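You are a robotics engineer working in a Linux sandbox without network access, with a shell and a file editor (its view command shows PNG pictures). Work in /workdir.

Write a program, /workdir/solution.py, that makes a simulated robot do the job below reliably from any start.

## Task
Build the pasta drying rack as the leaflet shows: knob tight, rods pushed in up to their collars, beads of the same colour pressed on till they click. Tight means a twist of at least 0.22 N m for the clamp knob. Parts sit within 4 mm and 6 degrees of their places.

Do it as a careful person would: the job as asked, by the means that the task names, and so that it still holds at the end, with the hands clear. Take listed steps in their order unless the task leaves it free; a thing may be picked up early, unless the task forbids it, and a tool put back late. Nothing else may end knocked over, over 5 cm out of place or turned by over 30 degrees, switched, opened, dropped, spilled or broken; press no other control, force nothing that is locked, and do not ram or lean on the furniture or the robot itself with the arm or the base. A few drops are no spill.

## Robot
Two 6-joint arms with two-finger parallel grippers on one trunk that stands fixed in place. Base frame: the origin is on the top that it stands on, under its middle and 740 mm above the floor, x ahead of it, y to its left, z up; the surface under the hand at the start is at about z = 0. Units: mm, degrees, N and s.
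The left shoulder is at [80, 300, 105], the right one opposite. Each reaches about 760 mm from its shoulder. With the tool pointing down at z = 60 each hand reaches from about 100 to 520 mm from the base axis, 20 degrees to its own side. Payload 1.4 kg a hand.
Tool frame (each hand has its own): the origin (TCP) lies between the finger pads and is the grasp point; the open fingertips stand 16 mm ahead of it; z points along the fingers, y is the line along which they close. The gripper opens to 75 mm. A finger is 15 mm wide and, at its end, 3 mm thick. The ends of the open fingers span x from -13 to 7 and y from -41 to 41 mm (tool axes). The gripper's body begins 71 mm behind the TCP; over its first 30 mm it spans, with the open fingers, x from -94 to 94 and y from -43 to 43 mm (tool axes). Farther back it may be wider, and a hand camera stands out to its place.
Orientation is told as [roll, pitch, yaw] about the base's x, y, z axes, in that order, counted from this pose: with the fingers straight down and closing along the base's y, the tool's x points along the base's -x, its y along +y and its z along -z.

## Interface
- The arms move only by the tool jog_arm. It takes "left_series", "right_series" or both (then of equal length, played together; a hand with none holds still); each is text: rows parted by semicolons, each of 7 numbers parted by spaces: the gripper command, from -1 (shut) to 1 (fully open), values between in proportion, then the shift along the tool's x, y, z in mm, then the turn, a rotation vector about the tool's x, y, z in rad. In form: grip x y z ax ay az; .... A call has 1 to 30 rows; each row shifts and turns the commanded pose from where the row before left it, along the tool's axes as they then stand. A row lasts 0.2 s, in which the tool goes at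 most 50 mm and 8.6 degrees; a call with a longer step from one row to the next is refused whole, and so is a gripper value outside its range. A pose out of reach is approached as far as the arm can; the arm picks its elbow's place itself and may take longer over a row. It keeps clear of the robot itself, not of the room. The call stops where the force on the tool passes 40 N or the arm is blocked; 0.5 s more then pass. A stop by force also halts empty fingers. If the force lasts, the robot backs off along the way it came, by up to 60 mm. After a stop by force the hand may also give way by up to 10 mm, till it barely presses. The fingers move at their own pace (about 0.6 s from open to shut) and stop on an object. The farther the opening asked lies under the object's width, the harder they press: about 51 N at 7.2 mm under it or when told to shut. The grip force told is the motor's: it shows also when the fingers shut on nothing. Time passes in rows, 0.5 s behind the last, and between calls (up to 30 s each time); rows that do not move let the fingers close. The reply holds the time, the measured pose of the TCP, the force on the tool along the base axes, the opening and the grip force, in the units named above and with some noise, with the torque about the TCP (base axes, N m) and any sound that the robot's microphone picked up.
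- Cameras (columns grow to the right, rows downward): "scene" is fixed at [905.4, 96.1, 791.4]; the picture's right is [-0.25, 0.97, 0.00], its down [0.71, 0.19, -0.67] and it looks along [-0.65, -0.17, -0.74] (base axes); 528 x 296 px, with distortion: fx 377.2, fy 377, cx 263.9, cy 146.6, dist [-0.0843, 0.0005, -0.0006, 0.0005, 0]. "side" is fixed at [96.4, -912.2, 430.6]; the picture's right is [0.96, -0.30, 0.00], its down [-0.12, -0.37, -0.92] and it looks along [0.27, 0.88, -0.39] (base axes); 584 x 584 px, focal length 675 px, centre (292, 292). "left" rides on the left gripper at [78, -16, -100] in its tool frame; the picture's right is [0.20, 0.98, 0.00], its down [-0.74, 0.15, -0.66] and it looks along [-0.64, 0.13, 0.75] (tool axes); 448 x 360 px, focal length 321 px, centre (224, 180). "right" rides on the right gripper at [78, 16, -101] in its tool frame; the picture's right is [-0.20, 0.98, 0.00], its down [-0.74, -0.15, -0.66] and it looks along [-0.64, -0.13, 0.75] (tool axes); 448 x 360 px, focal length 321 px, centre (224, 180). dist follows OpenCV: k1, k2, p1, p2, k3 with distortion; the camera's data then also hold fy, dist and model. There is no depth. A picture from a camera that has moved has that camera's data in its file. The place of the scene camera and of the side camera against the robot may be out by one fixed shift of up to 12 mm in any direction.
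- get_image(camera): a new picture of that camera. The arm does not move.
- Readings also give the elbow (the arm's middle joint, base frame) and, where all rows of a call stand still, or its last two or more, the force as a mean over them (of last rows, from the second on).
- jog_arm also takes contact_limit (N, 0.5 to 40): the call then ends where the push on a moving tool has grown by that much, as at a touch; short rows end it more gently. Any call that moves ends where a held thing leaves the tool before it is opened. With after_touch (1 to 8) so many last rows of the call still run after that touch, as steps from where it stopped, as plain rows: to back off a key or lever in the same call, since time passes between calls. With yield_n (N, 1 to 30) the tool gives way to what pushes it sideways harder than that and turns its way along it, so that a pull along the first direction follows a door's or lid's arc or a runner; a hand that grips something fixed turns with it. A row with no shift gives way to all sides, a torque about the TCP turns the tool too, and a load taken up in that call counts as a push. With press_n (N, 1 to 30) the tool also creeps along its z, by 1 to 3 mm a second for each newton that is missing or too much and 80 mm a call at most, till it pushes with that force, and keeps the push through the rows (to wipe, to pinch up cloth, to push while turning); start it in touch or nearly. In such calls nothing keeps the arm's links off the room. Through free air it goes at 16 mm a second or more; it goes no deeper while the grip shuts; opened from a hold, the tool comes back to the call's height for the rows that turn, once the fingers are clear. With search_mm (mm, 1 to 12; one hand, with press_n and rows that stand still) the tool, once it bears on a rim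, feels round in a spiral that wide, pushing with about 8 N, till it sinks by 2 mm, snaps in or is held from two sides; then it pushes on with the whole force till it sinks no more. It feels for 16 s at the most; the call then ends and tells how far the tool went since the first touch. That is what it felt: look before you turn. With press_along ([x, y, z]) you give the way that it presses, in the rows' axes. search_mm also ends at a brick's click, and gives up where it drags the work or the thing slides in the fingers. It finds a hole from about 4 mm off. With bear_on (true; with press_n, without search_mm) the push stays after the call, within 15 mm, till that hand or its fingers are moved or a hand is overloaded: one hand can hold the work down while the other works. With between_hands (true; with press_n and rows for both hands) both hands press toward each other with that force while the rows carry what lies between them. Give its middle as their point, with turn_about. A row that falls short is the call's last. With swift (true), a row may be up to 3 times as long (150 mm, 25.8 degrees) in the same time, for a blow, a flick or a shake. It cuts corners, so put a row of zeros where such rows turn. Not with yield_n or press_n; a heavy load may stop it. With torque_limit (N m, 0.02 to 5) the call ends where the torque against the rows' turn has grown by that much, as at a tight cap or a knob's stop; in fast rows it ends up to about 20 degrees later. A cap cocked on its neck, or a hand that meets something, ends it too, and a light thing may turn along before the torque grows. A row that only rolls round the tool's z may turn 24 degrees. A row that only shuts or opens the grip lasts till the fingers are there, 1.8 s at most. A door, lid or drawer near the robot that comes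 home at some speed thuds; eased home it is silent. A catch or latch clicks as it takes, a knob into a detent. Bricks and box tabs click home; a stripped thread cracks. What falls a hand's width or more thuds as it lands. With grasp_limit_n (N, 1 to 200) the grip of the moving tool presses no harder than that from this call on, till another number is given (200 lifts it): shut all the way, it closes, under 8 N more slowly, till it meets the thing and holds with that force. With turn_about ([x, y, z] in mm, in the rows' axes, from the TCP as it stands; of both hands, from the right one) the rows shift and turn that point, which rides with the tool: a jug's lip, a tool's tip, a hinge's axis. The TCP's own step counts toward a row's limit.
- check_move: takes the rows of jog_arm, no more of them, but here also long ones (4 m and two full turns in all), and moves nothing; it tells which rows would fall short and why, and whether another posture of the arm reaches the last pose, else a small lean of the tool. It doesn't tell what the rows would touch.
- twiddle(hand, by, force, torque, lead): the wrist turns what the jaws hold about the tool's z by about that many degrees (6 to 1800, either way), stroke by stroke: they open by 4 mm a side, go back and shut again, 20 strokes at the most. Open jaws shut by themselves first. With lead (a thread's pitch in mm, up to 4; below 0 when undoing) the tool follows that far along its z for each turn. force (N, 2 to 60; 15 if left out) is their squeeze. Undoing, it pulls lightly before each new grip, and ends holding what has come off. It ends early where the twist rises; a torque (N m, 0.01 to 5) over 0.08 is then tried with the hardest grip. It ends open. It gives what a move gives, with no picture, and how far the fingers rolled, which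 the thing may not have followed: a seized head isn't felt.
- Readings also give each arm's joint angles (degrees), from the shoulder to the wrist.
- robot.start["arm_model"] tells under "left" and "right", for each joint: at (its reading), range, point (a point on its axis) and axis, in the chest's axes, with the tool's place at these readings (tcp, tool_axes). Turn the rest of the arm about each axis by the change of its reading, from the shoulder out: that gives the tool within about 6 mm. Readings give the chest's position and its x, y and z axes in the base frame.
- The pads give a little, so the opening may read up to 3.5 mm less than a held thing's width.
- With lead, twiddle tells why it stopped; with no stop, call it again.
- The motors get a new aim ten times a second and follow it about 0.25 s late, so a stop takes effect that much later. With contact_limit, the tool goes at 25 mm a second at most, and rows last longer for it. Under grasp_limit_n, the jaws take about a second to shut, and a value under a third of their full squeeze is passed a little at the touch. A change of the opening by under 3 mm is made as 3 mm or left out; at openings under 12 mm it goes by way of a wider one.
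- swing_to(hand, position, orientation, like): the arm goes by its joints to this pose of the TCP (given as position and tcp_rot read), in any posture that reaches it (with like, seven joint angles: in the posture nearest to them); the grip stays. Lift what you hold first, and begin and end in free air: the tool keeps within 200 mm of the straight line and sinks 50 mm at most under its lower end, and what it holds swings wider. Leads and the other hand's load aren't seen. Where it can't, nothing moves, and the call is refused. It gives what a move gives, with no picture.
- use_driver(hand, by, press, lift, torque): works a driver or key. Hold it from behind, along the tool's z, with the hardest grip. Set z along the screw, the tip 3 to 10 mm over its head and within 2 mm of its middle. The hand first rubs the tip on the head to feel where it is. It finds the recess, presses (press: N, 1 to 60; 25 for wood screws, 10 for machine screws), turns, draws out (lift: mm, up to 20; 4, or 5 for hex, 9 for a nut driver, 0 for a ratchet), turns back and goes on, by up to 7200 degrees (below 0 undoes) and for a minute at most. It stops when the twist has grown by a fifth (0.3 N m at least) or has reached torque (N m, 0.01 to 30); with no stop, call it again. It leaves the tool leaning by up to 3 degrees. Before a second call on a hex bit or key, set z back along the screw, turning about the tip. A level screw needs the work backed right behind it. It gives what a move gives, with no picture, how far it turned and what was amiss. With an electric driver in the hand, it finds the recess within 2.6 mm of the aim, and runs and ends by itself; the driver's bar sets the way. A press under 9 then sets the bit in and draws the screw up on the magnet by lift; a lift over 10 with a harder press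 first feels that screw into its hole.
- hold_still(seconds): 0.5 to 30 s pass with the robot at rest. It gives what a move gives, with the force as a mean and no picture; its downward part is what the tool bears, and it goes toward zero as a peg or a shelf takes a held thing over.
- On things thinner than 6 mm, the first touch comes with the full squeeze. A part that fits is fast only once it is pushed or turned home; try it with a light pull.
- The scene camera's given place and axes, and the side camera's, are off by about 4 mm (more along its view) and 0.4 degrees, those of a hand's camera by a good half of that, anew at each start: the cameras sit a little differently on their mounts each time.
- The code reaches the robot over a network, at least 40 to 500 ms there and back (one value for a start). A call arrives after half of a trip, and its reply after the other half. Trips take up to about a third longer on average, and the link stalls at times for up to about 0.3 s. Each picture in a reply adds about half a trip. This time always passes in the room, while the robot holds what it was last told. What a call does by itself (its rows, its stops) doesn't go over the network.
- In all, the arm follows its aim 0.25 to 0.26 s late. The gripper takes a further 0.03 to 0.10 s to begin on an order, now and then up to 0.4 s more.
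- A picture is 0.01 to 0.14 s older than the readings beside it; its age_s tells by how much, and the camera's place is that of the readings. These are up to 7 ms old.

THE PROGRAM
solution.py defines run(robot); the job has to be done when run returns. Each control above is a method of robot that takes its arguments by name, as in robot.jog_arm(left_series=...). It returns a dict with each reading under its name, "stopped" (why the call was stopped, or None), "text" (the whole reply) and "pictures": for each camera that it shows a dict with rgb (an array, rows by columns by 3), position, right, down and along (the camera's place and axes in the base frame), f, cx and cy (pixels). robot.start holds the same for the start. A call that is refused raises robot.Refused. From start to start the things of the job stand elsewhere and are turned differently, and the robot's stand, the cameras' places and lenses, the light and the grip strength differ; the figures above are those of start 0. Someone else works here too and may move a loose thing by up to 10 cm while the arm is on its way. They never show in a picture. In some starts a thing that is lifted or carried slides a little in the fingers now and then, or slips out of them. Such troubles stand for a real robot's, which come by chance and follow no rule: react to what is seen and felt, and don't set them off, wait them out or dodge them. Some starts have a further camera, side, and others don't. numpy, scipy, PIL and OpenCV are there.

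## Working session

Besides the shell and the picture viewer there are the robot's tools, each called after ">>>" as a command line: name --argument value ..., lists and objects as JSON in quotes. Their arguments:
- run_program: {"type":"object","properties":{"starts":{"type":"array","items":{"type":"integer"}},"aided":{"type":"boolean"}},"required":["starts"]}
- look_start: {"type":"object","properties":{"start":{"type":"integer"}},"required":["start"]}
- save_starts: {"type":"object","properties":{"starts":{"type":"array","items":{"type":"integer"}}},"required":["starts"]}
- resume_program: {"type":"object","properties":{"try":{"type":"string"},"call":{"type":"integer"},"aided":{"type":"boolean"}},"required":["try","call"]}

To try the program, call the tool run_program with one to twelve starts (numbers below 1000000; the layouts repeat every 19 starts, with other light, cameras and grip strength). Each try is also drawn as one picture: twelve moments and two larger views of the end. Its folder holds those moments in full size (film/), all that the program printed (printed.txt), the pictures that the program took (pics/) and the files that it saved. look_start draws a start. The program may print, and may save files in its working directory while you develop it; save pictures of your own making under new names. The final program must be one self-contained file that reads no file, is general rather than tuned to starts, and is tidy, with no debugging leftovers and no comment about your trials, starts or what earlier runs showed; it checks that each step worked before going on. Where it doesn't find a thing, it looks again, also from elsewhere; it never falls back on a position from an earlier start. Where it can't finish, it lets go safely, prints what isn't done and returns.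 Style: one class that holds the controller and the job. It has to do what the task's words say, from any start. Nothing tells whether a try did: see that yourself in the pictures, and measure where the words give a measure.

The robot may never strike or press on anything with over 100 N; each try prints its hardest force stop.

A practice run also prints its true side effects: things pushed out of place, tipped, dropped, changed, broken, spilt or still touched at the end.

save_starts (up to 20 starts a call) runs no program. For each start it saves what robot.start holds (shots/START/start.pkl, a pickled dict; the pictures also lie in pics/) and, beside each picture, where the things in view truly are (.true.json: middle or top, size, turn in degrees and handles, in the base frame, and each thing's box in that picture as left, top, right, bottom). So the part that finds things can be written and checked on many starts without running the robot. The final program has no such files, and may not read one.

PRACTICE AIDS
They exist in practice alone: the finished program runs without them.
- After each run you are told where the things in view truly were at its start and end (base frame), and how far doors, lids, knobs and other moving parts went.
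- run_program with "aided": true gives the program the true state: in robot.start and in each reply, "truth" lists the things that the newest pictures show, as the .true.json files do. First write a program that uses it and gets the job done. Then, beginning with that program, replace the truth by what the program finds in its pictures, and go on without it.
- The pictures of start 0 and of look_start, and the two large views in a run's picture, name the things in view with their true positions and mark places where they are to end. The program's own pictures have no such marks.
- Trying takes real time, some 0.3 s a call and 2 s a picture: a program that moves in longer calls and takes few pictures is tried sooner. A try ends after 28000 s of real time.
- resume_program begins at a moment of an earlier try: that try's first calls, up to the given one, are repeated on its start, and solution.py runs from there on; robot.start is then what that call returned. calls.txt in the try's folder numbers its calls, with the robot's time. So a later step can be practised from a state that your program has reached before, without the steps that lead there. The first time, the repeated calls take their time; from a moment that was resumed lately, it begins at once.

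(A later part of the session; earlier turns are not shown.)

```bash
cd /workdir && ls && cat mk.sh && grep -n "30, 20, 10, 40" src/*.py && wc -l src/*.py
```

```text
__pycache__
adv.py
b33.sh
b33b.sh
b62.sh
beads0.pkl
beads1.pkl
beadsh0.pkl
beadsh1.pkl
bench.py
cal5.pkl
cal5b.pkl
cr.py
dev.py
devh.py
dims.json
e1.py
ed.py
ex1.py
ex10.py
ex11.py
ex12.py
ex13.py
ex14.py
ex15.py
ex16.py
ex17.py
ex18.py
ex2.py
ex3.py
ex4.py
ex5.py
ex6.py
ex7.py
ex8.py
ex9.py
ex_head.py
fitdims.py
kb
kb0.txt
kb1.txt
kbench.py
kin.py
knobpx.pkl
lg.sh
lib.py
m0.txt
m1.txt
mk.sh
mock.py
mont.py
mv.py
off.py
oprec.py
p37.py
pics
pm.py
rerec.py
runs
s39.py
s_a.py
s_chk.py
s_rub.py
sb
sb0.txt
sb1.txt
sbench.py
sbf.py
sh.py
shapes_dev.py
shots
solution.py
src
src_bak31
src_bak33
src_bak35
src_bak36
src_bak37
src_bak38
src_bak40
st.sh
start0
sv.py
t1.py
t10.py
t11.py
t12.py
t13.py
t14.py
t15.py
t16.py
t17.py
t18.py
t19.py
t2.py
t20.py
t21.py
t22.py
t23.py
t24.py
t25.py
t26.py
t27.py
t28.py
t29.py
t3.py
t30.py
t31.py
t32.py
t33.py
t34.py
t35.py
t4.py
t40.py
t40a.txt
t40b.txt
t41.py
t42.py
t42a.txt
t42b.txt
t43.py
t44.py
t45.py
t46.py
t47.py
t48.py
t49.py
t5.py
t50.py
t51.py
t52.py
t52a.txt
t52b.txt
t53.py
t54.py
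t55.py
t56.py
t56.txt
t57.py
t5b.py
t6.py
t60.py
t61.py
t62.py
t63.py
t7.py
t8.py
t9.py
unused.py
v
v1.py
var.py
#!/bin/bash
# mk.sh            -> final program;  mk.sh dev [script.py] -> with logging harness
cd /workdir; cat src/[a-z]_*.py > solution.py
if [ "$1" = dev ]; then cat devh.py >> solution.py; [ -n "$2" ] && cat "$2" >> solution.py; fi
python3 -m py_compile solution.py && wc -l solution.py
src/c_parts.py:225:                    grips((0, -48, 1), [90], (30, 20, 10, 40, 25, 15, 0)) + grips((0, -46, 0), [90], (30, 20, 10), 11),
src/c_parts.py:229:                     grips((0, 0.5, 0), [-90], (30, 20, 10, 40), 12.5),
   333 src/a_geom.py
   200 src/b_vision.py
   244 src/c_parts.py
   118 src/d_arm.py
   331 src/e_see.py
   277 src/f_move.py
   135 src/g_find.py
   192 src/h_hands.py
   231 src/i_fit.py
   237 src/j_job.py
     4 src/z_run.py
  2302 total
```

```bash
cd /workdir && cat src/c_parts.py
```

```text
# ---------------------------------------------------------------- the parts (sizes in mm)

HANDS = ("left", "right")
HOLES = {"red": -88.0, "yellow": -42.0, "green": 42.0, "blue": 88.0}
BASE_TOP, TRAY_TOP, HOLDER_TOP = 30.0, 16.0, 8.0
TRAY_POCKET = (80.0, 85.0, 4.0)
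POST_FOOT, POST_SHOULDER, POST_NECK, POST_TOP = 22.0, 130.5, 155.3, 181.0
BEAM_HALF = np.array([108.0, 15.0, 13.0])
DISC_TOP, KNOB_TOP = 12.0, 30.0
ROD_TIP, COLLAR_FACE = 120.0, -15.0
ARM_GUARD = 12.0


def base_shape():
    shape = new_shape("wood")
    add_box(shape, "wood", (-95, -75, 3), (95, 75, BASE_TOP))
    add_outline(shape, "wood", rectangle(14.2, 9.2, BASE_TOP), Z, inside=False)
    return shape


def tray_shape():
    shape = new_shape("tray")
    add_box(shape, "tray", (-120, -120, 0), (120, 120, TRAY_TOP))
    return shape


def holder_shape():
    shape = new_shape("tray")
    add_box(shape, "tray", (-100, -140, 0), (100, 140, HOLDER_TOP))
    for y in (-75, 75):
        add_box(shape, "tray", (-95, y - 4.8, HOLDER_TOP), (95, y + 4.8, 24), bottom=False)
    return shape


def leaflet_shape():
    """The leaning sheet and its stand; the origin is the middle of the sheet's foot."""
    shape = new_shape("paper")
    sheet = np.array([(0, -210, 2), (0, 210, 2), (111, 210, 265), (111, -210, 265)], float)
    add_solid(shape, np.vstack([sheet, grid(193, [-210, 210], 0)]), 10)
    add_outline(shape, "paper", sheet, unit((-265, 0, 111)))
    return shape


def post_shape():
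    shape = new_shape("brown")
    add_box(shape, "brown", (-13.4, -9, 0), (13.4, 9, POST_FOOT))
    add_box(shape, "brown", (-17.55, -13.05, POST_FOOT), (17.55, 13.05, POST_SHOULDER), 1.7)
    add_box(shape, "brown", (-12.7, -8.1, POST_SHOULDER), (12.7, 8.1, POST_NECK), 1, bottom=False)
    add_lathe(shape, "any", Z, [(POST_NECK, 3.5), (POST_TOP - 0.7, 3.5), (POST_TOP, 2.9)], [2])
    return shape


def beam_shape():
    """x runs from the red hole to the blue one; the rings are on the -y side."""
    shape = new_shape("wood")
    side, top = BEAM_HALF[1:]
    add_box(shape, "wood", -BEAM_HALF, BEAM_HALF, 1)
    add_outline(shape, "wood", rectangle(13.2, 8.2, top), Z, inside=False)
    for colour, x in HOLES.items():
        add_outline(shape, colour, [(x - 11, -12, top), (x + 11, -12, top), (x, 12, top)], Z)
        add_circle(shape, colour, np.array([x, -side, 0]), -Y, 11)
        add_circle(shape, "any", np.array([x, -side, 0]), -Y, 5.2)
        add_circle(shape, "wood", np.array([x, side, 0]), Y, 5.2, inside=False)
    return shape


def disc_shape():
    shape = new_shape("brown")
    add_lathe(shape, "brown", Z, [(0, 18.2), (DISC_TOP, 18.2)], [0, 1])
    add_circle(shape, "brown", DISC_TOP * Z, Z, 4.3, inside=False)
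    return shape


def knob_shape():
    shape = new_shape("dark", leeway=0.9)
    add_lathe(shape, "dark", Z, [(0, 9.7), (16, 9.7)], [0])
    add_lathe(shape, "dark", Z, [(16, 14.9), (17.5, 16.2), (KNOB_TOP - 2, 16.2), (KNOB_TOP, 14.2)], soft=range(4))
    return shape


def rod_shape(colour):
    """y runs from the head to the tip."""
    shape = new_shape("wood")
    add_lathe(shape, "wood", Y, [(107.9, 3.7), (ROD_TIP - 1, 3.7), (ROD_TIP, 2.9)], [2])
    add_lathe(shape, "wood", Y, [(COLLAR_FACE, 5), (107.9, 5)], [1])
    add_lathe(shape, "wood", Y, [(-97.7, 5), (-23, 5)])
    add_lathe(shape, colour, Y, [(-23, 9.2), (COLLAR_FACE, 9.2)], [0, 1])
    add_lathe(shape, colour, Y, [(-118.7, 6.3), (-113.1, 10.65), (-103.5, 10.65), (-97.7, 6)], soft=range(4))
    return shape


def bead_shape(colour):
    shape = new_shape(colour, bored=True)
    add_lathe(shape, colour, Y, [(-10.6, 8.2), (-7.3, 10.65), (6.2, 10.65), (10.5, 7.3)], [0], [1, 2, 3])
    add_circle(shape, colour, -10.6 * Y, -Y, 4.1, inside=False)
    return shape


@lru_cache(maxsize=None)
def hand_shape(gap, camera=True):
    """The gripper in its tool frame."""
    shape = new_shape(guard=ARM_GUARD)
    levels = [(16, -5, 6.4, 2.6), (13, -10, 6.5, 3), (-13, -28, 7.4, 6.8), (-30, -40, 8, 13.2), (-48, -76, 9, 20),
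              (-49, -94, 11, 22), (-62, -94, 11, 22)]
    for side in (1, -1):
        for part in (levels[:3], levels[2:4], levels[3:5], levels[5:]):
            add_solid(shape, np.vstack([grid([x0, x1], [side * gap / 2, side * (gap / 2 + thick)], z)
                                        for z, x0, x1, thick in part]))
    add_solid(shape, grid([-90, 8], [-45, 45], [-85, -56]), 8)
    add_solid(shape, np.vstack([(-44, 0, z) + 33 * ring(Z, 8) for z in (-85, -190)]), 10)
    if camera:
        add_solid(shape, grid([62, 96], [-33, 33], [-118, -84]), 8)
        add_solid(shape, np.vstack([grid(62, [-22, 22], [-118, -100]), grid(-14, [-10, 10], [-150, -130])]), 10)
    return shape


def finger_outline():
    """The open fingers as their own camera sees them."""
    shape = new_shape()
    for side in (1, -1):
        points = np.array([(6.3, 40.1, 15.1), (7.3, 44.3, -13.1), (8.3, 54.5, -40), (-10.5, 37.9, 12),
                           (-39.8, 37.9, -30), (6.3, 37.9, 15.1)]) * (1, side, 1)
        for a, b, inward in ((0, 1, -side * Y), (1, 2, -side * Y), (3, 4, side * Y), (5, 0, -Z)):
            add_edge(shape, "any", points[a], points[b], X, X, inward)
    return shape


def tube_shape(a, b, radius, guard=0.0):
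    shape = new_shape(guard=guard)
    ball = np.vstack([ring(Z, 8), np.eye(3), -np.eye(3), unit(grid(*[[-1, 1]] * 3))]) * radius
    add_solid(shape, np.vstack([a + ball, b + ball]), 15)
    return shape


POINT = tube_shape(np.zeros(3), np.zeros(3), 1)
PLAY = doubt(0.4, (0.2, 0.2, 1))


def new_rest(height, turns=(0,), twins=(), tilt=(0, 0, 0), give=(0.3, 0.1), level=None):
    """A way in which a thing may lie: its origin at a height over the ground, tilted by so many degrees.

    A search tries the turns and then the twins, which hardly change the outline. give tells by how many mm and
    degrees it may lie askew, and level the only ground on which it can lie so."""
    return SimpleNamespace(T=pose(height * Z, rot(np.radians(tilt))), turns=turns, twins=twins, give=give, level=level)


RESTS = {
    "tray": [new_rest(0, range(-45, 45, 8), level=0)],
    "holder": [new_rest(0, range(-40, 41, 5), level=0)],
    "leaflet": [new_rest(0, range(-30, 31, 5), level=0)],
    "base": [new_rest(0, range(-90, 90, 10), level=0)],
    "post": [new_rest(-12, (0, 45, 90, 135), (45, 90, 135), level=TRAY_TOP),
             new_rest(0, (0, 45, 90, 135), (45, 90, 135)),
             new_rest(12.7, range(0, 360, 6), [180], 90 * X, (2, 2)),
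             new_rest(17.3, range(0, 360, 6), [180], 90 * Y, (2, 2))],
    "beam": [new_rest(13, range(0, 360, 6), [180]), new_rest(18, range(0, 360, 6), [180], give=(4, 4))],
    "disc": [new_rest(0), new_rest(13, range(0, 360, 30), (), 45 * X, (3, 10))],
    "knob": [new_rest(0), new_rest(17, range(0, 360, 30), range(30, 360, 30), 93 * Y, (0.5, 3)),
             new_rest(KNOB_TOP, tilt=180 * X), new_rest(9.2, range(0, 360, 30), range(30, 360, 30), 68 * Y, (1, 4))],
    "rod": [new_rest(21, range(0, 360, 4), level=HOLDER_TOP), new_rest(8.6, range(0, 360, 4), (), -1.3 * X, (3, 2))],
    "bead": [new_rest(10, twins=range(30, 360, 30)), new_rest(10.8, tilt=90 * X), new_rest(10.5, tilt=-90 * X)],
}


def rests_of(name):
    return RESTS[name.split()[-1]]


def grips(point, yaws, leans, ahead=0.0):
    """Poses of the tool that have a point of the part so far ahead of the TCP."""
    return [pose(point, heading(yaw, lean)) @ pose(-ahead * Z) for yaw in yaws for lean in leans]


def new_kind(hands, widths, opening, axes, sames, grasps, holds=(), lays=(0,), tilts=(0,), play=PLAY):
    """How a kind of part is handled.

    widths: its size between the jaws along each of its axes; opening: how much wider the jaws open for it;
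    axes: those that the jaws square; sames: the turns about the first axis that leave it looking the same;
    grasps: the tool's poses on it for fitting it, best first; holds: further ones, for laying it down anew;
    lays: the numbers of the rests in which it may be laid down; tilts: how far askew it may then be let go;
    play: how loosely it sits once it is fitted."""
    return SimpleNamespace(hands=hands, widths=np.array(widths), opening=opening, axes=axes, grasps=grasps, lays=lays,
                           holds=[*holds, *grasps], tilts=tilts, play=play,
                           sames=[pose(R=spin(axes[0], turn)) for turn in sames])


def kind_of(name):
    return KINDS[name.split()[-1]]


def width_in(name, grasp):
    return np.linalg.norm(kind_of(name).widths * grasp[:3, 1])


def new_seat(parent, place, way, tip, depth, over, stays, probes, force, watch=None, wiggle=0.0):
    """Where a part sits on its parent and the way by which it goes there.

    Its tip meets the parent a depth before the seat. It is clear of the parent farther off than over, and it stays
    by itself nearer than stays. It goes in by stages, as deep as the probes tell, and home with a force.
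    watch: the points of the parent to keep in sight meanwhile, and the camera's distance, direction and lean.
    wiggle: by how many degrees a part that has to be square is turned to and fro where it catches."""
    return SimpleNamespace(parent=parent, local=pose(place), way=way, tip=np.array(tip), depth=depth, over=over,
                           stays=stays, probes=probes, force=force, watch=watch, wiggle=wiggle)


APPROACH, LIFT, HOVER = 50.0, 30.0, 14.0
KNOB_TRAVEL, KNOB_PITCH = 7.0, 1.25
UPSIDE_DOWN = RESTS["knob"][2].T
KINDS = {
    "post": new_kind(HANDS, (34.6, 25.5, 0), 28, (Z, X), (0, 180),
                     grips((0, 0, 116), (0, 90), (25, 32, 40, 18)) + grips((0, 0, 105), (0, 90), (65, 78), 9),
                     lays=(2, 3), play=doubt((0.3, 0.3, 0.2), (0.1, 0.1, 0.5))),
    "beam": new_kind(HANDS, (0, 30, 26), 26, (X, Z), (0,), grips((0, 0, 7), [0], (32, 38, 43, 25)),
                     grips((0, 0, 7), (0, 180), (0, 15))),
    "disc": new_kind(HANDS, (37, 37, 12), 19, (Z,), range(0, 360, 15), grips((-8, 0, 18.8), [0], (30, 38)),
                     grips((0, 0, 6), [0], (0, 15, 50, 65, 80), 13), tilts=(0, 20, 35)),
    "knob": new_kind(HANDS, (32, 32, 30), 22, (Z,), range(0, 360, 15),
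                     grips((-4, 0, 25), [0], (35, 42, 28)) + grips((0, 0, 22.5), [0], (50, 58), 5),
                     [inv(UPSIDE_DOWN) @ hold for hold in grips((0, 0, 7), [0], (45, 38), 14)]
                     + grips((0, 0, 23), [0], (0, 15, 70, 90, 110, -70, -90, -110), 8),
                     lays=(0, 1), tilts=(0, -20, 20)),
    "rod": new_kind(("right",), (10, 0, 10), 30, (Y,), range(0, 360, 10),
                    grips((0, -48, 1), [90], (30, 20, 10, 40, 25, 15, 0)) + grips((0, -46, 0), [90], (30, 20, 10), 11),
                    [hold for y in (-46, 10) for hold in grips((0, y, 0), (90, -90), (0, 20), 11)],
                    lays=(1,), play=doubt((0.3, 1.5, 0.3), 1)),
    "bead": new_kind(("left",), (20.5, 21, 20.5), 20, (Y,), range(0, 360, 10),
                     grips((0, 0.5, 0), [-90], (30, 20, 10, 40), 12.5),
                     grips((0, 0, 0), (90, -90), (0, 20, -15, -25, 45, 60), 12.5), tilts=(0, 20)),
}
STEADYING = [grasp for y in (-80, -66) for grasp in grips((0, y, 1), [90], (30, 20, 40, 10))]
COLOURS = ("blue", "green", "yellow", "red")
SEATS = {
    "post": new_seat("base", (0, 0, 8), -Z, (0, 0, 0), 22, 22, 15, (8, 22), 4, (grid(0, 0, (30, 55)), 230, 70, 15), 3),
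    "beam": new_seat("post", (0, 0, 143), -Z, (0, 0, -13), 25, 51, 40, (8, 25), 5,
                     (grid(0, 0, (150, 175)), 230, 70, 35), 4),
    "disc": new_seat("post", (0, 0, 156), -Z, (0, 0, 0), 25, 25, 19, (8, 25), 4, (grid(0, 0, (165, 190)), 230, 70, 35)),
    "knob": new_seat("post", (0, 0, 168), -Z, (0, 0, 0), 13, 13, 9, (8,), 4, (grid(0, 0, (175, 195)), 230, 70, 35)),
    **{colour + " rod": new_seat("beam", (x, 0, 0), Y, (0, ROD_TIP, 0), 135, 135, 100, (12, 26, 48, 75, 105, 135), 1,
                                 (grid(x, (-55, -90), 0), 290, 40, 32)) for colour, x in HOLES.items()},
    **{colour + " bead": new_seat(colour + " rod", (0, 119, 0), -Y, (0, -11, 0), 12, 25, -9, (10,), 26)
       for colour in HOLES},
}
```

```bash
cd /workdir && cat t34.py && sed -i 's/grips((0, 0.5, 0), \[-90\], (30, 20, 10, 40), 12.5)/grips((0, 0.5, 0), [-90], (30, 20, 10), 12.5)/' src/c_parts.py && diff -r src src_bak40; ./mk.sh
```

```text
from mock import *
import off
for st in map(int,sys.argv[1:]):
    c=from_truth(st); t=time.process_time(); g=Dev.attempt.__globals__; g['LOG']=open('v/mock%d.txt'%st,'w')
    print('---',st,fmt(c.place('base')))
    try: c.build()
    except Exception: print(traceback.format_exc()[-600:])
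    print(st,'calls',c.robot.n,'t %.0f'%c.robot.t,'cpu %.0f'%(time.process_time()-t),fmt(c.place('base')),len(c.fitted))
diff -r src/c_parts.py src_bak40/c_parts.py
229c229
<                      grips((0, 0.5, 0), [-90], (30, 20, 10), 12.5),
---
>                      grips((0, 0.5, 0), [-90], (30, 20, 10, 40), 12.5),
2302 solution.py
```

```bash
cd /workdir && cat src/j_job.py src/z_run.py
```

```text
    # ------------------------------------------------------------ the job

    def rack_trouble(self, base, hands, limit):
        """How awkward the rest of the job is with the base at a pose and one of the hands for the beam.

        Over the limit it counts as infinite."""
        obstacles = [self.body(name) for name in ("leaflet", "mast") if self.known(name)]
        post = base @ SEATS["post"].local
        beam, total = post @ SEATS["beam"].local, 0
        parents = {"red rod": beam, "red bead": beam @ SEATS["red rod"].local, "blue rod": beam,
                   "blue bead": beam @ SEATS["blue rod"].local, "beam": post}
        for name, parent in parents.items():
            kind, least = kind_of(name), limit - total
            for (rank, grasp), hand in product(enumerate(kind.grasps), hands if name == "beam" else kind.hands):
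                cost, _ = self.best_seat(hand, name, grasp, least - 0.7 * rank, parent, obstacles)
                least = min(least, cost + 0.7 * rank)
            total += least
            if total >= limit - 1e-6:
                return np.inf
        return total

    def slide_way(self, goal):
        """Poses of the base, from where it is to a goal, along which it touches nothing; or None."""
        start, shape = self.place("base"), self.things["base"].shape
        others = self.solids(["base", *self.fitted])

        def room(T):
            return min(gap_between((shape, shifted(T, -2 * Z)), body, 10) for body in others)

        least = min(room(start), 6) - 0.5
        for corner in (blend(start, goal, 0.5), pose(goal[:3, 3], start[:3, :3]), pose(start[:3, 3], goal[:3, :3])):
            way = paced([start, corner, goal], 15)
            if room(goal) > 7 and all(room(T) > least for T in way):
                return way
        return None

    def best_base_way(self):
        """The way to a place where both hands can work on the rack; empty if the base is well enough where it is."""
        start, hands = self.place("base"), {hand for hand, _ in self.takes_of("beam")} or HANDS
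        if np.isfinite(self.rack_trouble(start, hands, GOOD_RACK)):
            return []
        goals = [flat(x, y, 0, yaw) for x, y, yaw in grid(range(230, 400, 20), range(-90, 31, 20), range(-10, 26, 7))]
        best = (3 * GOOD_RACK, [])
        for effort, i in sorted((size_of(offset(start, goal)) @ (0.03, 0.05), i) for i, goal in enumerate(goals)):
            if effort + EASIEST_RACK > best[0]:
                break
            way = self.slide_way(goals[i])
            if way:
                best = min(best, (effort + self.rack_trouble(goals[i], hands, best[0] - effort), way),
                           key=lambda choice: choice[0])
        return best[1]

    def drag_base(self, way):
        """Takes the post and slides the base along as much of a way as one grasp allows."""
        kind, post, best = kind_of("post"), self.things["post"].local, (0, 0, None, None)
        for hand, same, (rank, grasp) in product(HANDS, kind.sames, enumerate(kind.grasps)):
            obstacles, cost, count = self.obstacles(hand, ["post", "base", OTHER[hand]]), 0, 0
            if self.trouble(hand, [self.place("post") @ same @ grasp @ pose(-APPROACH * Z)], obstacles, 60) < 8:
                for T in way:
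                    cost = max(cost, strain(self.arms[hand], T @ post @ same @ grasp)
                               + self.trouble(hand, [T @ post @ same @ grasp], obstacles, 60))
                    if cost > 8:
                        break
                    count += 1
            best = max(best, (count, -cost - rank, hand, same @ grasp), key=lambda choice: choice[:2])
        count, _, hand, grasp = best
        need(count, "no hand can move the base")
        self.grip(hand, "post", grasp)
        held = inv(self.place("base")) @ self.place(hand)
        for first in range(0, count, 4):
            part = way[first:min(first + 4, count)]
            step = part[-1][:3, 3] - (self.place(hand) @ inv(held))[:3, 3]
            force = DRAG_FORCE * unit(step * (1, 1, 0)) * min(np.linalg.norm(step) / 20, 1) * (first + 4 < count)
            self.drive({hand: self.commands(hand, [T @ held for T in part], 8, force, point=inv(held)[:3, 3])})
        T = self.place(hand) @ inv(held)
        self.put_lying("base", flat(*T[:2, 3], 0, yaw_of(T)), 4, 3)
        self.release(hand)
        self.see_or_lose(hand, "post")

    def place_base(self):
        """Slides the base, if need be, till its length points away from the robot and there is room round it."""
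        for _ in range(4):
            self.locate("base")
            if abs(wrap(yaw_of(self.place("base")) - 10)) > 90:
                self.put_lying("base", self.place("base") @ flat(0, 0, 0, 180), 2, 1)
            way = self.best_base_way()
            if not way or (size_of(offset(way[0], way[-1])) < (15, 6)).all():
                return
            self.drag_base(way)

    def fit_beam(self):
        if "beam" not in self.fitted and "beam" not in self.holdings():
            self.locate("beam")
            self.place_base()
        self.fit("beam")

    def start_knob(self):
        """Sets the knob on the stud."""
        if "knob" not in self.fitted:
            hand, local = self.insert("knob")
            self.move(hand, self.tool_at("knob", local, KNOB_TRAVEL), 5, -SEATS["knob"].force * Z)
            self.release(hand, KNOB_TRAVEL)

    def knob_tool(self, yaw):
        return flat(*self.place("knob")[:3, 3], yaw) @ kind_of("knob").grasps[0]

    def knob_stroke(self):
        """The hand with the widest stroke on the knob, and the stroke's compass directions, clockwise."""
        strokes = []
        for hand, arm in self.arms.items():
            obstacles = self.obstacles(hand, [OTHER[hand], "post", "disc", "knob"])
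            yaws = bearing(arm, self.place("knob")[:3, 3]) + np.arange(55, -56, -10)
            free = [self.trouble(hand, [self.knob_tool(yaw)], obstacles, 50) < 3 for yaw in yaws]
            stretches = groupby(zip(yaws, free), lambda entry: entry[1])
            strokes += [(hand, [yaw for yaw, _ in stretch]) for good, stretch in stretches if good]
        need(strokes, "no hand can turn the knob")
        return max(strokes, key=lambda stroke: len(stroke[1]))

    def twist_on_knob(self, hand, reply):
        lever = (self.place(hand) - self.place("knob"))[:3, 3] / 1000
        return reply[hand + "_moment"][2] + np.cross(lever, self.arms[hand].force)[2]

    def swivel(self, hand, yaw, pace=45.0, force=(0, 0, 0), **options):
        """Turns the tool about the knob's axis to a compass direction."""
        turns = yaw + np.linspace(wrap(heading_of(self.place(hand)) - yaw), 0, 12)
        return self.drive({hand: self.commands(hand, [self.knob_tool(turn) for turn in turns], pace, force)}, **options)

    def wring(self, hand, yaws):
        """Turns the knob on in small steps, through one stroke at the most. Tells whether it is tight."""
        for yaw in np.arange(yaws[0] - 4, yaws[-1], -4):
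            reply = self.move(hand, self.knob_tool(yaw), 20, -5 * Z)
            if self.twist_on_knob(hand, reply) > TIGHT and self.twist_on_knob(hand, self.pause(hand, 3)) > TIGHT:
                return True
        return False

    def tighten_knob(self):
        """Turns the knob down stroke by stroke, and from the first resistance on in small steps till it is tight."""
        self.start_knob()
        self.renew_rack()
        hand, yaws = self.knob_stroke()
        knob, middle, snug, tight = self.things["knob"], np.mean(yaws), False, False
        self.make_room(hand)
        self.set_gap(hand, 48)
        need(self.travel(hand, self.knob_tool(middle) @ pose(-40 * Z)), "there is no way to the knob")
        for stroke in range(45):
            if stroke % 4 == 0 or snug:
                self.loosen("knob", doubt((0, 0, 0.7), 0))
                self.see_or_lose(hand, "knob")
            self.weigh(hand)
            if stroke == 0:
                self.move(hand, self.knob_tool(middle), 10)
            self.swivel(hand, yaws[0])
            self.settle(hand, self.knob_tool(yaws[0]), within=1.5, tries=1)
            self.set_gap(hand, 0)
            need(abs(self.arms[hand].gap - kind_of("knob").widths[0]) < 3, "the jaws missed the knob")
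            if snug:
                tight = self.wring(hand, yaws)
            else:
                snug = not self.swivel(hand, yaws[-1], 40, -3 * Z * (stroke < 5), torque_limit=0.3)["done"]
            sunk = wrap(yaws[0] - heading_of(self.place(hand))) / 360 * KNOB_PITCH
            knob.local = shifted(knob.local, -min(sunk, max(self.short_of_seat("knob"), 0)) * Z)
            if snug or stroke < 5:
                self.move(hand, self.place(hand))
            self.set_gap(hand, 48)
            if tight:
                break
        self.swivel(hand, middle)
        self.move(hand, self.place(hand) @ pose(-40 * Z), 10)
        need(tight, "the knob does not get tight")
        need(self.is_home("knob"), "the knob is stuck above the disc")

    def press_bead(self, name, rod):
        """Presses the bead and its rod together, one in each hand, harder and harder till it clicks.

        Where no click is heard, the bead must bear a light pull."""
        way, tools = self.place(rod)[:3, 1], {hand: self.place(hand) for hand in HANDS}
        points = {"left": self.things[name].local[:3, 3], "right": np.zeros(3)}
        for force in (3, 7, *range(11, SEATS[name].force + 1, 3), -4):
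            reply = self.drive({hand: self.commands(hand, [tools[hand]], 5, sign * force * way, point=points[hand])
                                for hand, sign in (("left", -1), ("right", 1))})
            if re.search("click|snap", str(reply.get("heard"))) or force < 0 and self.near_seat(name, 2, 3):
                self.fitted.add(name)
            strayed = max(size_of(offset(tools[hand], self.place(hand)))[0] for hand in HANDS) > 18
            if name in self.fitted or strayed or not (reply["done"] or "blocked" in str(reply["stopped"])):
                break
        self.drive({hand: self.commands(hand, [tools[hand] if force > 0 else self.place(hand)], 8) for hand in HANDS})
        need(name in self.fitted, f"the {name} did not click")

    def fit_bead(self, name):
        rod = SEATS[name].parent
        if name not in self.fitted:
            hand, local = self.bring(name)
            steady = self.take_hold(rod, STEADYING)
            self.enter(hand, name, local)
            self.press_bead(name, rod)
            self.release(hand)
            self.push_home(*steady)

    def put_down(self):
        """Lays down whatever the hands still hold; it then has to be looked for anew."""
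        for name in self.holdings():
            self.lay_anew(name, list(product(HANDS, kind_of(name).holds)))
            self.things[name].lost = True

    def give_up(self):
        self.recover()
        self.put_down()

    def attempt(self, step, *arguments):
        """Tries a step several times, from other sides and in tighter postures. Tells whether it has worked."""
        for count, self.swerve in enumerate((0, 0, 20, -20, 35, -35, 10, -10, 0, 25)):
            self.guard = SELF_GUARDS[count > 1]
            try:
                if count:
                    self.recover()
                if count in (3, 6):
                    self.put_down()
                step(*arguments)
                return True
            except Exception as error:
                print("Trouble:", error)
        return False

    def build(self):
        rods, beads = ([f"{colour} {kind}" for colour in COLOURS] for kind in ("rod", "bead"))
        steps = [("finding the parts", self.survey), ("post", self.fit, "post"), ("beam", self.fit_beam),
                 ("disc", self.fit, "disc"), ("knob", self.start_knob), ("tightening the knob", self.tighten_knob),
                 *((rod, self.fit, rod) for rod in rods), *((bead, self.fit_bead, bead) for bead in beads),
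                 *((f"last check of the {rod}", self.fit, rod) for rod in rods)]
        while steps and self.attempt(*steps[0][1:]):
            del steps[0]
        if steps:
            print("Not done:", ", ".join(step[0] for step in steps))
            self.attempt(self.give_up)
        for hand in HANDS:
            self.attempt(self.park, hand)


def run(robot):
    RackBuilder(robot).build()
```

```bash
cd /workdir && cat src/i_fit.py src/h_hands.py
```

```text
    # ------------------------------------------------------------ fitting a part

    def off_seat(self, name):
        """Where a part's tip is against its seat, in its parent's axes."""
        seat = SEATS[name]
        return apply(inv(self.place(seat.parent)) @ self.place(name), seat.tip) - apply(seat.local, seat.tip)

    def short_of_seat(self, name):
        return -self.off_seat(name) @ SEATS[name].way

    def near_seat(self, name, short, aside):
        off_line = np.linalg.norm(np.cross(self.off_seat(name), SEATS[name].way))
        return self.short_of_seat(name) < short and off_line < aside

    def way_in(self, name):
        """The direction in which a part goes to its seat."""
        return self.place(SEATS[name].parent)[:3, :3] @ SEATS[name].way

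    def leave_in(self, name, short=0.0):
        """Notes that a part sits on its parent, so far short of its seat, and may slide there."""
        seat = SEATS[name]
        self.fitted.add(name)
        self.put(name, seat.parent, shifted(seat.local, -short * seat.way), kind_of(name).play)
        self.things[name].freedom = doubt(20 * np.abs(seat.way), 0)

    def renew_rack(self, but=None):
        """Finds the base if it is lost, and sets the estimates back: the base's level, post and beam in their seats."""
        self.locate("base")
        self.loosen("base", doubt(1, (1, 1, 0.5)))
        T = self.place("base")
        self.expect("base", None, flat(*T[:2, 3], 0, yaw_of(T)), doubt((50, 50, 0.2), (0.05, 0.05, 50)))
        for name in self.fitted & {"post", "beam"} - {but}:
            yaw = np.clip(yaw_of(self.things[name].local), -3, 3)
            self.put(name, SEATS[name].parent, SEATS[name].local @ flat(0, 0, 0, yaw), kind_of(name).play)
            self.things[name].freedom = doubt(0, 0)

    def allow_for_play(self):
        """Work on the rods rocks the rack and turns the beam in its play."""
        if "knob" in self.fitted:
            self.loosen("base", doubt((0.4, 0.4, 0.1), (0.4, 0.4, 0.2)))
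            self.loosen("beam", doubt(0.1, (0.1, 0.1, 0.8)))

    def tool_at(self, name, local, back, aside=0):
        """The tool's pose with its part a length back from the seat."""
        seat = SEATS[name]
        return self.tool_for(name, self.place(seat.parent) @ shifted(local, aside - back * seat.way))

    def bring(self, name):
        """Takes a part to just before its seat. Gives the hand, and the seat as it suits that hand."""
        self.renew_rack()
        hand = self.fetch(name)
        self.make_room(hand)
        _, local = self.best_seat(hand, name, inv(self.things[name].local))
        need(local is not None and self.travel(hand, self.tool_at(name, local, SEATS[name].over + HOVER)),
             f"there is no way to the seat of the {name}")
        return hand, local

    def take_hold(self, name, better=()):
        """Takes hold of a part in its hole, by one of the better grasps if it can. Gives the hand and the seat."""
        kind, seat = kind_of(name), SEATS[name]
        choices = [(*self.best_reach(hand, name, self.place(name), grasp), hand, 0.7 * rank)
                   for (rank, grasp), hand in product(enumerate([*better, *kind.grasps]), kind.hands)]
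        _, grasp, hand, _ = min(choices, key=lambda choice: choice[0] + choice[3])
        need(grasp is not None, f"the {name} is out of reach")
        self.allow_for_play()
        self.grip(hand, name, grasp)
        self.expect(name, seat.parent, shifted(seat.local, -self.short_of_seat(name) * seat.way),
                    doubt(0.5 + 20 * np.abs(seat.way), 1 + 50 * np.abs(seat.way)))
        return hand, seat.local

    def watch(self, hand, name, local):
        """Posts the other hand's camera where it sees the parent while the part goes in."""
        seat, extra = SEATS[name], []
        for back in np.linspace(0, seat.over, 3):
            T = self.tool_at(name, local, back)
            q = self.aim(hand, T)
            extra += self.load(hand, T) + ([] if q is None else self.bodies(hand, q))
        points, distance, toward, lean = seat.watch
        toward *= np.sign(self.arms[hand].foot[1])
        self.go_see(OTHER[hand], apply(self.place(seat.parent), points), distance, toward, lean, 125, extra)

    def sight(self, hand, name):
        """Looks at a held part and its parent with both hands' cameras. The beam may stand in for the parent."""
        parent = SEATS[name].parent
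        self.allow_for_play()
        seen = [self.look(eye, *self.rack_with(parent), name) for eye in (OTHER[hand], hand)]
        if not any(view.get(other) for view in seen for other in {parent} | self.fitted & {"beam"}):
            self.things["base"].lost = True
            need(False, f"the {parent} is not where it was")
        need(any(view[name] for view in seen), f"the {name} does not show in the fingers")

    def advance(self, hand, name, local, probe, aside):
        """Takes a part in as deep as the probe. Tells whether it has kept up with the hand's command."""
        back = SEATS[name].depth - probe
        self.move(hand, self.tool_at(name, local, back, aside), 3 if probe < 30 else 6)
        if self.short_of_seat(name) < back + 4.5 and probe < 30 and back:
            self.sight(hand, name)
        return self.short_of_seat(name) < back + 4.5

    def line_up(self, hand, name, local, aside):
        """Takes a held part's tip to just before its hole, or so far aside of that."""
        seat = SEATS[name]
        self.sight(hand, name)
        self.weigh(hand)
        for _ in range(3):
            self.move(hand, self.tool_at(name, local, seat.depth + 3.5, aside), 4)
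            self.weigh(hand)
            if np.linalg.norm(np.cross(seat.way, self.off_seat(name) - aside)) < 1.2:
                break

    def enter(self, hand, name, local):
        """Finds the way in for a held part: straight on, or else by rubbing it on the rim, here and there."""
        seat = SEATS[name]
        if seat.over > seat.depth:
            self.sight(hand, name)
            self.move(hand, self.tool_at(name, local, seat.depth + 10), 6)
        for attempt, aside in enumerate([0, 0, 0, *3 * ring(seat.way, 4)]):
            self.line_up(hand, name, local, aside)
            if attempt:
                self.move(hand, self.tool_at(name, local, seat.depth, aside), 3)
                self.rub(hand, name, 2 if seat.way[2] else 1.5, 2.5)
                aside = self.off_seat(name) + self.short_of_seat(name) * seat.way
            if self.advance(hand, name, local, seat.probes[0], aside) and self.near_seat(name, seat.depth, 7):
                tip, along = adjoint(pose(seat.tip)), np.abs(seat.way @ local[:3, :3])
                self.expect(name, seat.parent, shifted(local, -self.short_of_seat(name) * seat.way),
                            tip @ doubt(0.7 + 50 * along, 50) @ tip.T)
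                return
            self.move(hand, self.tool_at(name, local, seat.depth + 9, aside), 5)
        need(False, f"the {name} found no way in")

    def rub(self, hand, name, force, reach=0.0):
        """Presses a caught part on lightly and sweeps its tip to and fro, in ever new directions, so that it slips in.

        The sweeps just overcome the friction and go on by the reach; meanwhile the part wiggles about its way."""
        arm, way = self.arms[hand], self.way_in(name)
        tip, (first, second), poses = apply(self.things[name].local, SEATS[name].tip), ring(way, 4)[:2], []
        for turn in np.r_[0, np.linspace(0, np.pi, 57)]:
            side = np.sin(8 * turn) * (np.cos(turn) * first + np.sin(turn) * second)
            arm.push = flex(arm, arm.q, force * (way + 1.1 * side), point=tip)
            wiggle = spin(way, SEATS[name].wiggle * np.sin(19 * turn))
            T = turned(chain(arm, arm.q + arm.sag + arm.push)[0], wiggle, apply(arm.reading, tip))
            poses.append(shifted(T, reach * side))
        self.drive({hand: poses})
        self.loosen("base", doubt((1.5, 1.5, 0), (0, 0, 0.7)))

    def work_in(self, hand, name, local):
        """Takes an entered part on, stage by stage. Where it catches or binds, it is eased back and lined up anew."""
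        seat = SEATS[name]
        for before, probe in zip(seat.probes, seat.probes[1:]):
            caught, attempt = probe < 30, 0
            while self.short_of_seat(name) > seat.depth - probe and not self.advance(hand, name, local, probe, 0):
                attempt += 1
                need(attempt < 8, f"the {name} is stuck in its hole")
                back = seat.depth - before + 2 if caught else self.short_of_seat(name) + 2
                aside = self.random.normal(size=2) @ ring(seat.way, 4)[:2] * 0.3 * (attempt - 1)
                self.move(hand, self.tool_at(name, local, back, aside), 4)
                if attempt % 2 == 0 or not caught:
                    self.sight(hand, name)
                    self.move(hand, self.tool_at(name, local, back, aside), 4)
                if caught:
                    self.weigh(hand)
                    self.move(hand, self.tool_at(name, local, back - 3, aside), 3)
                    self.rub(hand, name, min(1 + 0.25 * attempt, 2))

    def insert(self, name):
        """Gets a part into its hole, as deep as it goes without a push. Gives the hand and the seat."""
        entered = name in self.fitted
        hand, local = self.take_hold(name) if entered else self.bring(name)
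        self.watch(hand, name, local)
        if not entered:
            self.enter(hand, name, local)
        self.work_in(hand, name, local)
        return hand, local

    def push_home(self, hand, local):
        """Pushes the part in a hand home, checks that it is, and lets go."""
        name = self.arms[hand].held
        for more in (0, 1, 2):
            self.move(hand, self.tool_at(name, local, 0), 5, (SEATS[name].force + more) * self.way_in(name))
            self.sight(hand, name)
            if self.short_of_seat(name) < 2:
                break
        need(self.short_of_seat(name) < 3, f"the {name} did not go home")
        self.release(hand)

    def release(self, hand, short=0.0):
        """Lets go of a part that sits so far short of its seat."""
        name = self.arms[hand].held
        self.leave_in(name, short)
        self.let_go(hand, kind_of(name).opening)

    def is_home(self, name):
        """Looks whether a fitted part sits in its seat."""
        self.renew_rack(name)
        self.allow_for_play()
        self.loosen(name, doubt(3 * np.abs(SEATS[name].way), 0))
        for hand in kind_of(name).hands:
            self.make_room(hand)
            if self.go_see(hand, apply(self.place(name), -20 * SEATS[name].way), 240, None, 20):
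                if self.see_or_lose(hand, name):
                    return self.short_of_seat(name) < 3
        need(False, f"the {name} can't be seen in its seat")

    def fit(self, name):
        if name not in self.fitted or not self.is_home(name):
            self.push_home(*self.insert(name))

    def draw_off(self, hand, name):
        """Draws a part back from its seat in short steps, which keep the pull light. Tells whether it came."""
        stalls = 0
        while self.short_of_seat(name) < SEATS[name].over + HOVER - 5 and stalls < 3:
            before = self.short_of_seat(name)
            self.move(hand, shifted(self.place(hand), -10 * self.way_in(name)), 5)
            stalls += self.short_of_seat(name) < before + 4
        return stalls < 3

    def recover(self):
        """After a failed attempt: ends any push, draws a loose part off its seat and takes the hands off the rack."""
        self.drive({hand: self.commands(hand, [self.place(hand)], 10) for hand in HANDS})
        for name, hand in self.holdings().items():
            seat = SEATS[name]
            if name not in self.fitted and self.near_seat(name, seat.over + 5, 25):
                deep = self.near_seat(name, min(seat.stays, seat.depth - 3), 6)
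                if deep or not self.draw_off(hand, name) and seat.stays > 0:
                    self.fitted.add(name)
        for hand, arm in self.arms.items():
            if arm.held in self.fitted:
                self.release(hand, max(self.short_of_seat(arm.held), 0))
            elif not arm.held and self.clearance(hand, arm.q, self.solids(), 8) < 8:
                self.let_go(hand, 18 * (arm.grip == -1))

    # ------------------------------------------------------------ choosing grasps

    def handiest(self, hand, ways, obstacles, gap, limit):
        """Of several ways, each a list of the tool's poses, the cost and the number of the easiest under a limit."""
        best = (limit, None)
        for cost, i in sorted((strain(self.arms[hand], way[0]), i) for i, way in enumerate(ways)):
            if cost >= best[0]:
                break
            best = min(best, (cost + self.trouble(hand, ways[i], obstacles, gap), i), key=lambda choice: choice[0])
        return best

    def best_seat(self, hand, name, grasp, limit=np.inf, parent=None, obstacles=None):
        """Of the seated poses that look the same, the cost of the easiest for a part held so, and that pose."""
        seat = SEATS[name]
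        parent = self.place(seat.parent) if parent is None else parent
        if obstacles is None:
            obstacles = self.obstacles(hand, [name, OTHER[hand], seat.parent, "beam", "disc"])
        seats = [seat.local @ same for same in kind_of(name).sames]
        ways = [[parent @ shifted(local, -back * seat.way) @ grasp for back in np.linspace(0, seat.over + HOVER, 3)]
                for local in seats]
        cost, i = self.handiest(hand, ways, obstacles, width_in(name, grasp) + 6, limit)
        return (np.inf, None) if i is None else (cost, seats[i])

    def best_reach(self, hand, name, lying, grasp, limit=np.inf):
        """Of the grasps that are alike on a part that lies so, the cost of the easiest, and that grasp."""
        kind = kind_of(name)
        tools = [lying @ same @ grasp for same in kind.sames]
        ways = [[T, T @ pose(-APPROACH / 2 * Z), T @ pose(-APPROACH * Z), shifted(T, LIFT * Z)] for T in tools]
        obstacles = self.obstacles(hand, [name, OTHER[hand]])
        cost, i = self.handiest(hand, ways, obstacles, width_in(name, grasp) + kind.opening, limit)
        return (np.inf, None) if i is None else (cost, kind.sames[i] @ grasp)

    def plan_grasp(self, name):
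        """The hand and the tool's pose on a part by which it is best taken from where it lies to its seat."""
        kind, best = kind_of(name), (MOST_TROUBLE, None, None)
        for (rank, grasp), hand in product(enumerate(kind.grasps), kind.hands):
            cost = 0.7 * rank + 2 * kind.hands.index(hand)
            cost += self.best_seat(hand, name, grasp, best[0] - cost)[0]
            more, grasp = self.best_reach(hand, name, self.place(name), grasp, best[0] - cost)
            if grasp is not None:
                best = (cost + more, hand, grasp)
        return best[1:]

    def free_rests(self, name, near):
        """Poses in which a part could lie on the table or the tray clear of all else, nearest to a point first."""
        shape, others = self.things[name].shape, self.solids([name])
        spots = nearest_first(grid(range(140, 540, 35), range(-400, 401, 35), 0), near)
        for spot, rest in product(spots, [rests_of(name)[i] for i in kind_of(name).lays]):
            for turn in range(0, 360, 15) if len(rest.turns) + len(rest.twins) > 1 else [0]:
                T = flat(*spot, turn) @ rest.T
                corners = apply(T, grid(*np.array([shape.low, shape.high]).T))
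                levels = {level for corner in corners for level in self.ground(corner)}
                if levels in ({0}, {TRAY_TOP}):
                    T = shifted(T, levels.pop() * Z)
                    if all(gap_between((shape, shifted(T, 25 * Z)), body, 18) >= 18
                           and (body[0].paint == PAINTS.index("tray") or gap_between((shape, T), body, 18) >= 18)
                           for body in others):
                        yield T

    def laying_pose(self, hand, name, grasp, rest, limit):
        """The pose in which a hand that holds a part so can let go of it for it to come to a rest, or None."""
        shape = self.things[name].shape
        for tilt in kind_of(name).tilts:
            askew = turned(grasp, spin(grasp[:3, 1], tilt), shape.centre)
            _, laid = self.best_reach(hand, name, shifted(rest, 0.2 * abs(tilt) * Z), askew, limit)
            if laid is not None:
                T = rest @ laid @ inv(grasp)
                return shifted(T, (apply(rest, shape.cloud)[:, 2].min() - apply(T, shape.cloud)[:, 2].min()) * Z)
        return None

    def takes_of(self, name):
        """The pairs of a hand and a grasp by which a part is held or can be taken where it lies, easiest first."""
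        if name in self.holdings():
            return [(self.holdings()[name], inv(self.things[name].local))]
        choices = [(*self.best_reach(hand, name, self.place(name), grasp, MOST_TROUBLE / 2), hand)
                   for hand, grasp in product(HANDS, kind_of(name).holds)]
        return [(hand, grasp) for _, grasp, hand in sorted(choices, key=lambda choice: choice[0]) if grasp is not None]

    def lay_anew(self, name, gives):
        """Lays a part down so that it can then be taken by one of the given pairs of a hand and a grasp.

        One that no hand can take even in tight postures has to be looked for anew."""
        takes = self.takes_of(name)
        self.things[name].lost |= not takes and self.guard == min(SELF_GUARDS)
        need(gives and takes, f"no hand can move the {name}")
        sides = [self.arms[hand].foot[1] for hand in (takes[0][0], kind_of(name).hands[0])]
        near = 300 * X + 0.7 * np.mean(sides) * Y
        for limit, count in ((8, 400), (MOST_TROUBLE / 2, 1500)):
            for rest in islice(self.free_rests(name, near), count):
                if any(self.best_reach(other, name, rest, give, limit)[1] is not None for other, give in gives):
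                    for hand, grasp in takes[:5]:
                        T = self.laying_pose(hand, name, grasp, rest, limit)
                        if T is not None:
                            if name not in self.holdings():
                                self.pick(hand, name, grasp)
                            return self.lay(hand, name, T, rest)
        need(False, f"there is no room to turn the {name} round")

    # ------------------------------------------------------------ handling

    def take_in_hand(self, hand, name):
        """The jaws have centred the part and squared it."""
        kind, arm, local = kind_of(name), self.arms[hand], inv(self.place(hand)) @ self.place(name)
        for axis in kind.axes:
            direction = local[:3, :3] @ axis
            square = direction * ((0, 1, 0) if abs(direction[1]) > 0.7 else (1, 0, 1))
            local = turned(local, align(direction, square), np.zeros(3))
        axes = adjoint(inv(local))
        self.put(name, hand, shifted(local, -Y * local[1, 3]), axes @ doubt((1.5, 0.3, 1.5), (0.8, 2, 0.8)) @ axes.T)
        self.things[name].freedom = axes @ doubt((6, 0.5, 6), (1.5, 8, 1.5)) @ axes.T
        arm.held, arm.width = name, arm.gap

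    def see_or_lose(self, hand, name):
        """Looks at a part. One that doesn't show where it should counts as lost, or else at first the rack under it."""
        thing, seen = self.things[name], self.look(hand, *self.rack_with(name))[name]
        thing.misses = thing.misses + 1 if seen is False else 0
        if thing.misses > 2 and name in self.fitted and name not in (SEATS[part].parent for part in self.fitted):
            self.fitted.remove(name)
            self.attach(name, None)
        if seen is False:
            self.things["base" if name in self.fitted else name].lost = True
            need(False, f"the {name} is not where it was")
        return seen

    def rack_with(self, name):
        """The things to look at along with a part."""
        return ["base", *filter(self.fitted.__contains__, ("post", "beam")), name] if name in self.fitted else [name]

    def grip(self, hand, name, grasp):
        """Goes to a part and shuts the jaws on it."""
        arm, width = self.arms[hand], width_in(name, grasp)
        self.make_room(hand, self.place(name))
        self.set_gap(hand, width + kind_of(name).opening)
        need(self.travel(hand, self.place(name) @ grasp @ pose(-APPROACH * Z)), f"there is no way to the {name}")
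        for back in (18, 0):
            self.see_or_lose(hand, name)
            self.weigh(hand)
            self.move(hand, self.place(name) @ grasp @ pose(-back * Z), 8)
        self.settle(hand, self.place(name) @ grasp, within=1.3)
        self.set_gap(hand, 0)
        if abs(arm.gap - width + 1) > 3.5:
            self.set_gap(hand, width + kind_of(name).opening)
            self.move(hand, self.place(hand) @ pose(-APPROACH * Z), 10)
            self.see_or_lose(hand, name)
            self.things[name].lost = name not in self.fitted
            need(False, f"the jaws missed the {name}")
        self.take_in_hand(hand, name)

    def pick(self, hand, name, grasp):
        self.grip(hand, name, grasp)
        self.move(hand, shifted(self.place(hand), LIFT * Z), 8)
        self.look(hand)

    def let_go(self, hand, opening):
        """Ends any push, opens the jaws so much wider and draws the tool back along the fingers."""
        arm = self.arms[hand]
        arm.held = None
        self.move(hand, self.place(hand))
        self.set_gap(hand, arm.gap + opening)
        self.move(hand, self.place(hand) @ pose(-45 * Z), 10)

    def tool_for(self, name, T):
        """Where the tool must be for the part in its jaws to be at T."""
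        return T @ inv(self.things[name].local)

    def lay(self, hand, name, T, rest):
        """Sets a part down at T and lets it come to its rest."""
        self.make_room(hand, T)
        need(self.travel(hand, self.tool_for(name, shifted(T, LIFT * Z))), f"there is no way to lay the {name} down")
        self.look(hand)
        self.move(hand, self.tool_for(name, shifted(T, 4 * Z)), 8)
        self.weigh(hand)
        self.move(hand, self.tool_for(name, shifted(T, -2 * Z)), 3)
        self.put_lying(name, rest, 4, 3)
        self.let_go(hand, kind_of(name).opening)
        self.see_or_lose(hand, name)

    def fetch(self, name):
        """Gets a part into a hand that can take it to its seat; where no hand can, it is laid down anew first."""
        kind, hand = kind_of(name), self.holdings().get(name)
        if hand and self.best_seat(hand, name, inv(self.things[name].local))[0] < MOST_TROUBLE:
            return hand
        self.locate(name)
        if hand or self.plan_grasp(name)[0] is None:
            gives = list(product(kind.hands, kind.grasps))
            costs = np.array([self.best_seat(other, name, grasp)[0] for other, grasp in gives])
            self.lay_anew(name, list(compress(gives, costs < np.clip(costs.min() + 3, 9, MOST_TROUBLE / 2))))
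        hand, grasp = self.plan_grasp(name)
        need(hand, f"no hand can take the {name}")
        self.pick(hand, name, grasp)
        return hand
```

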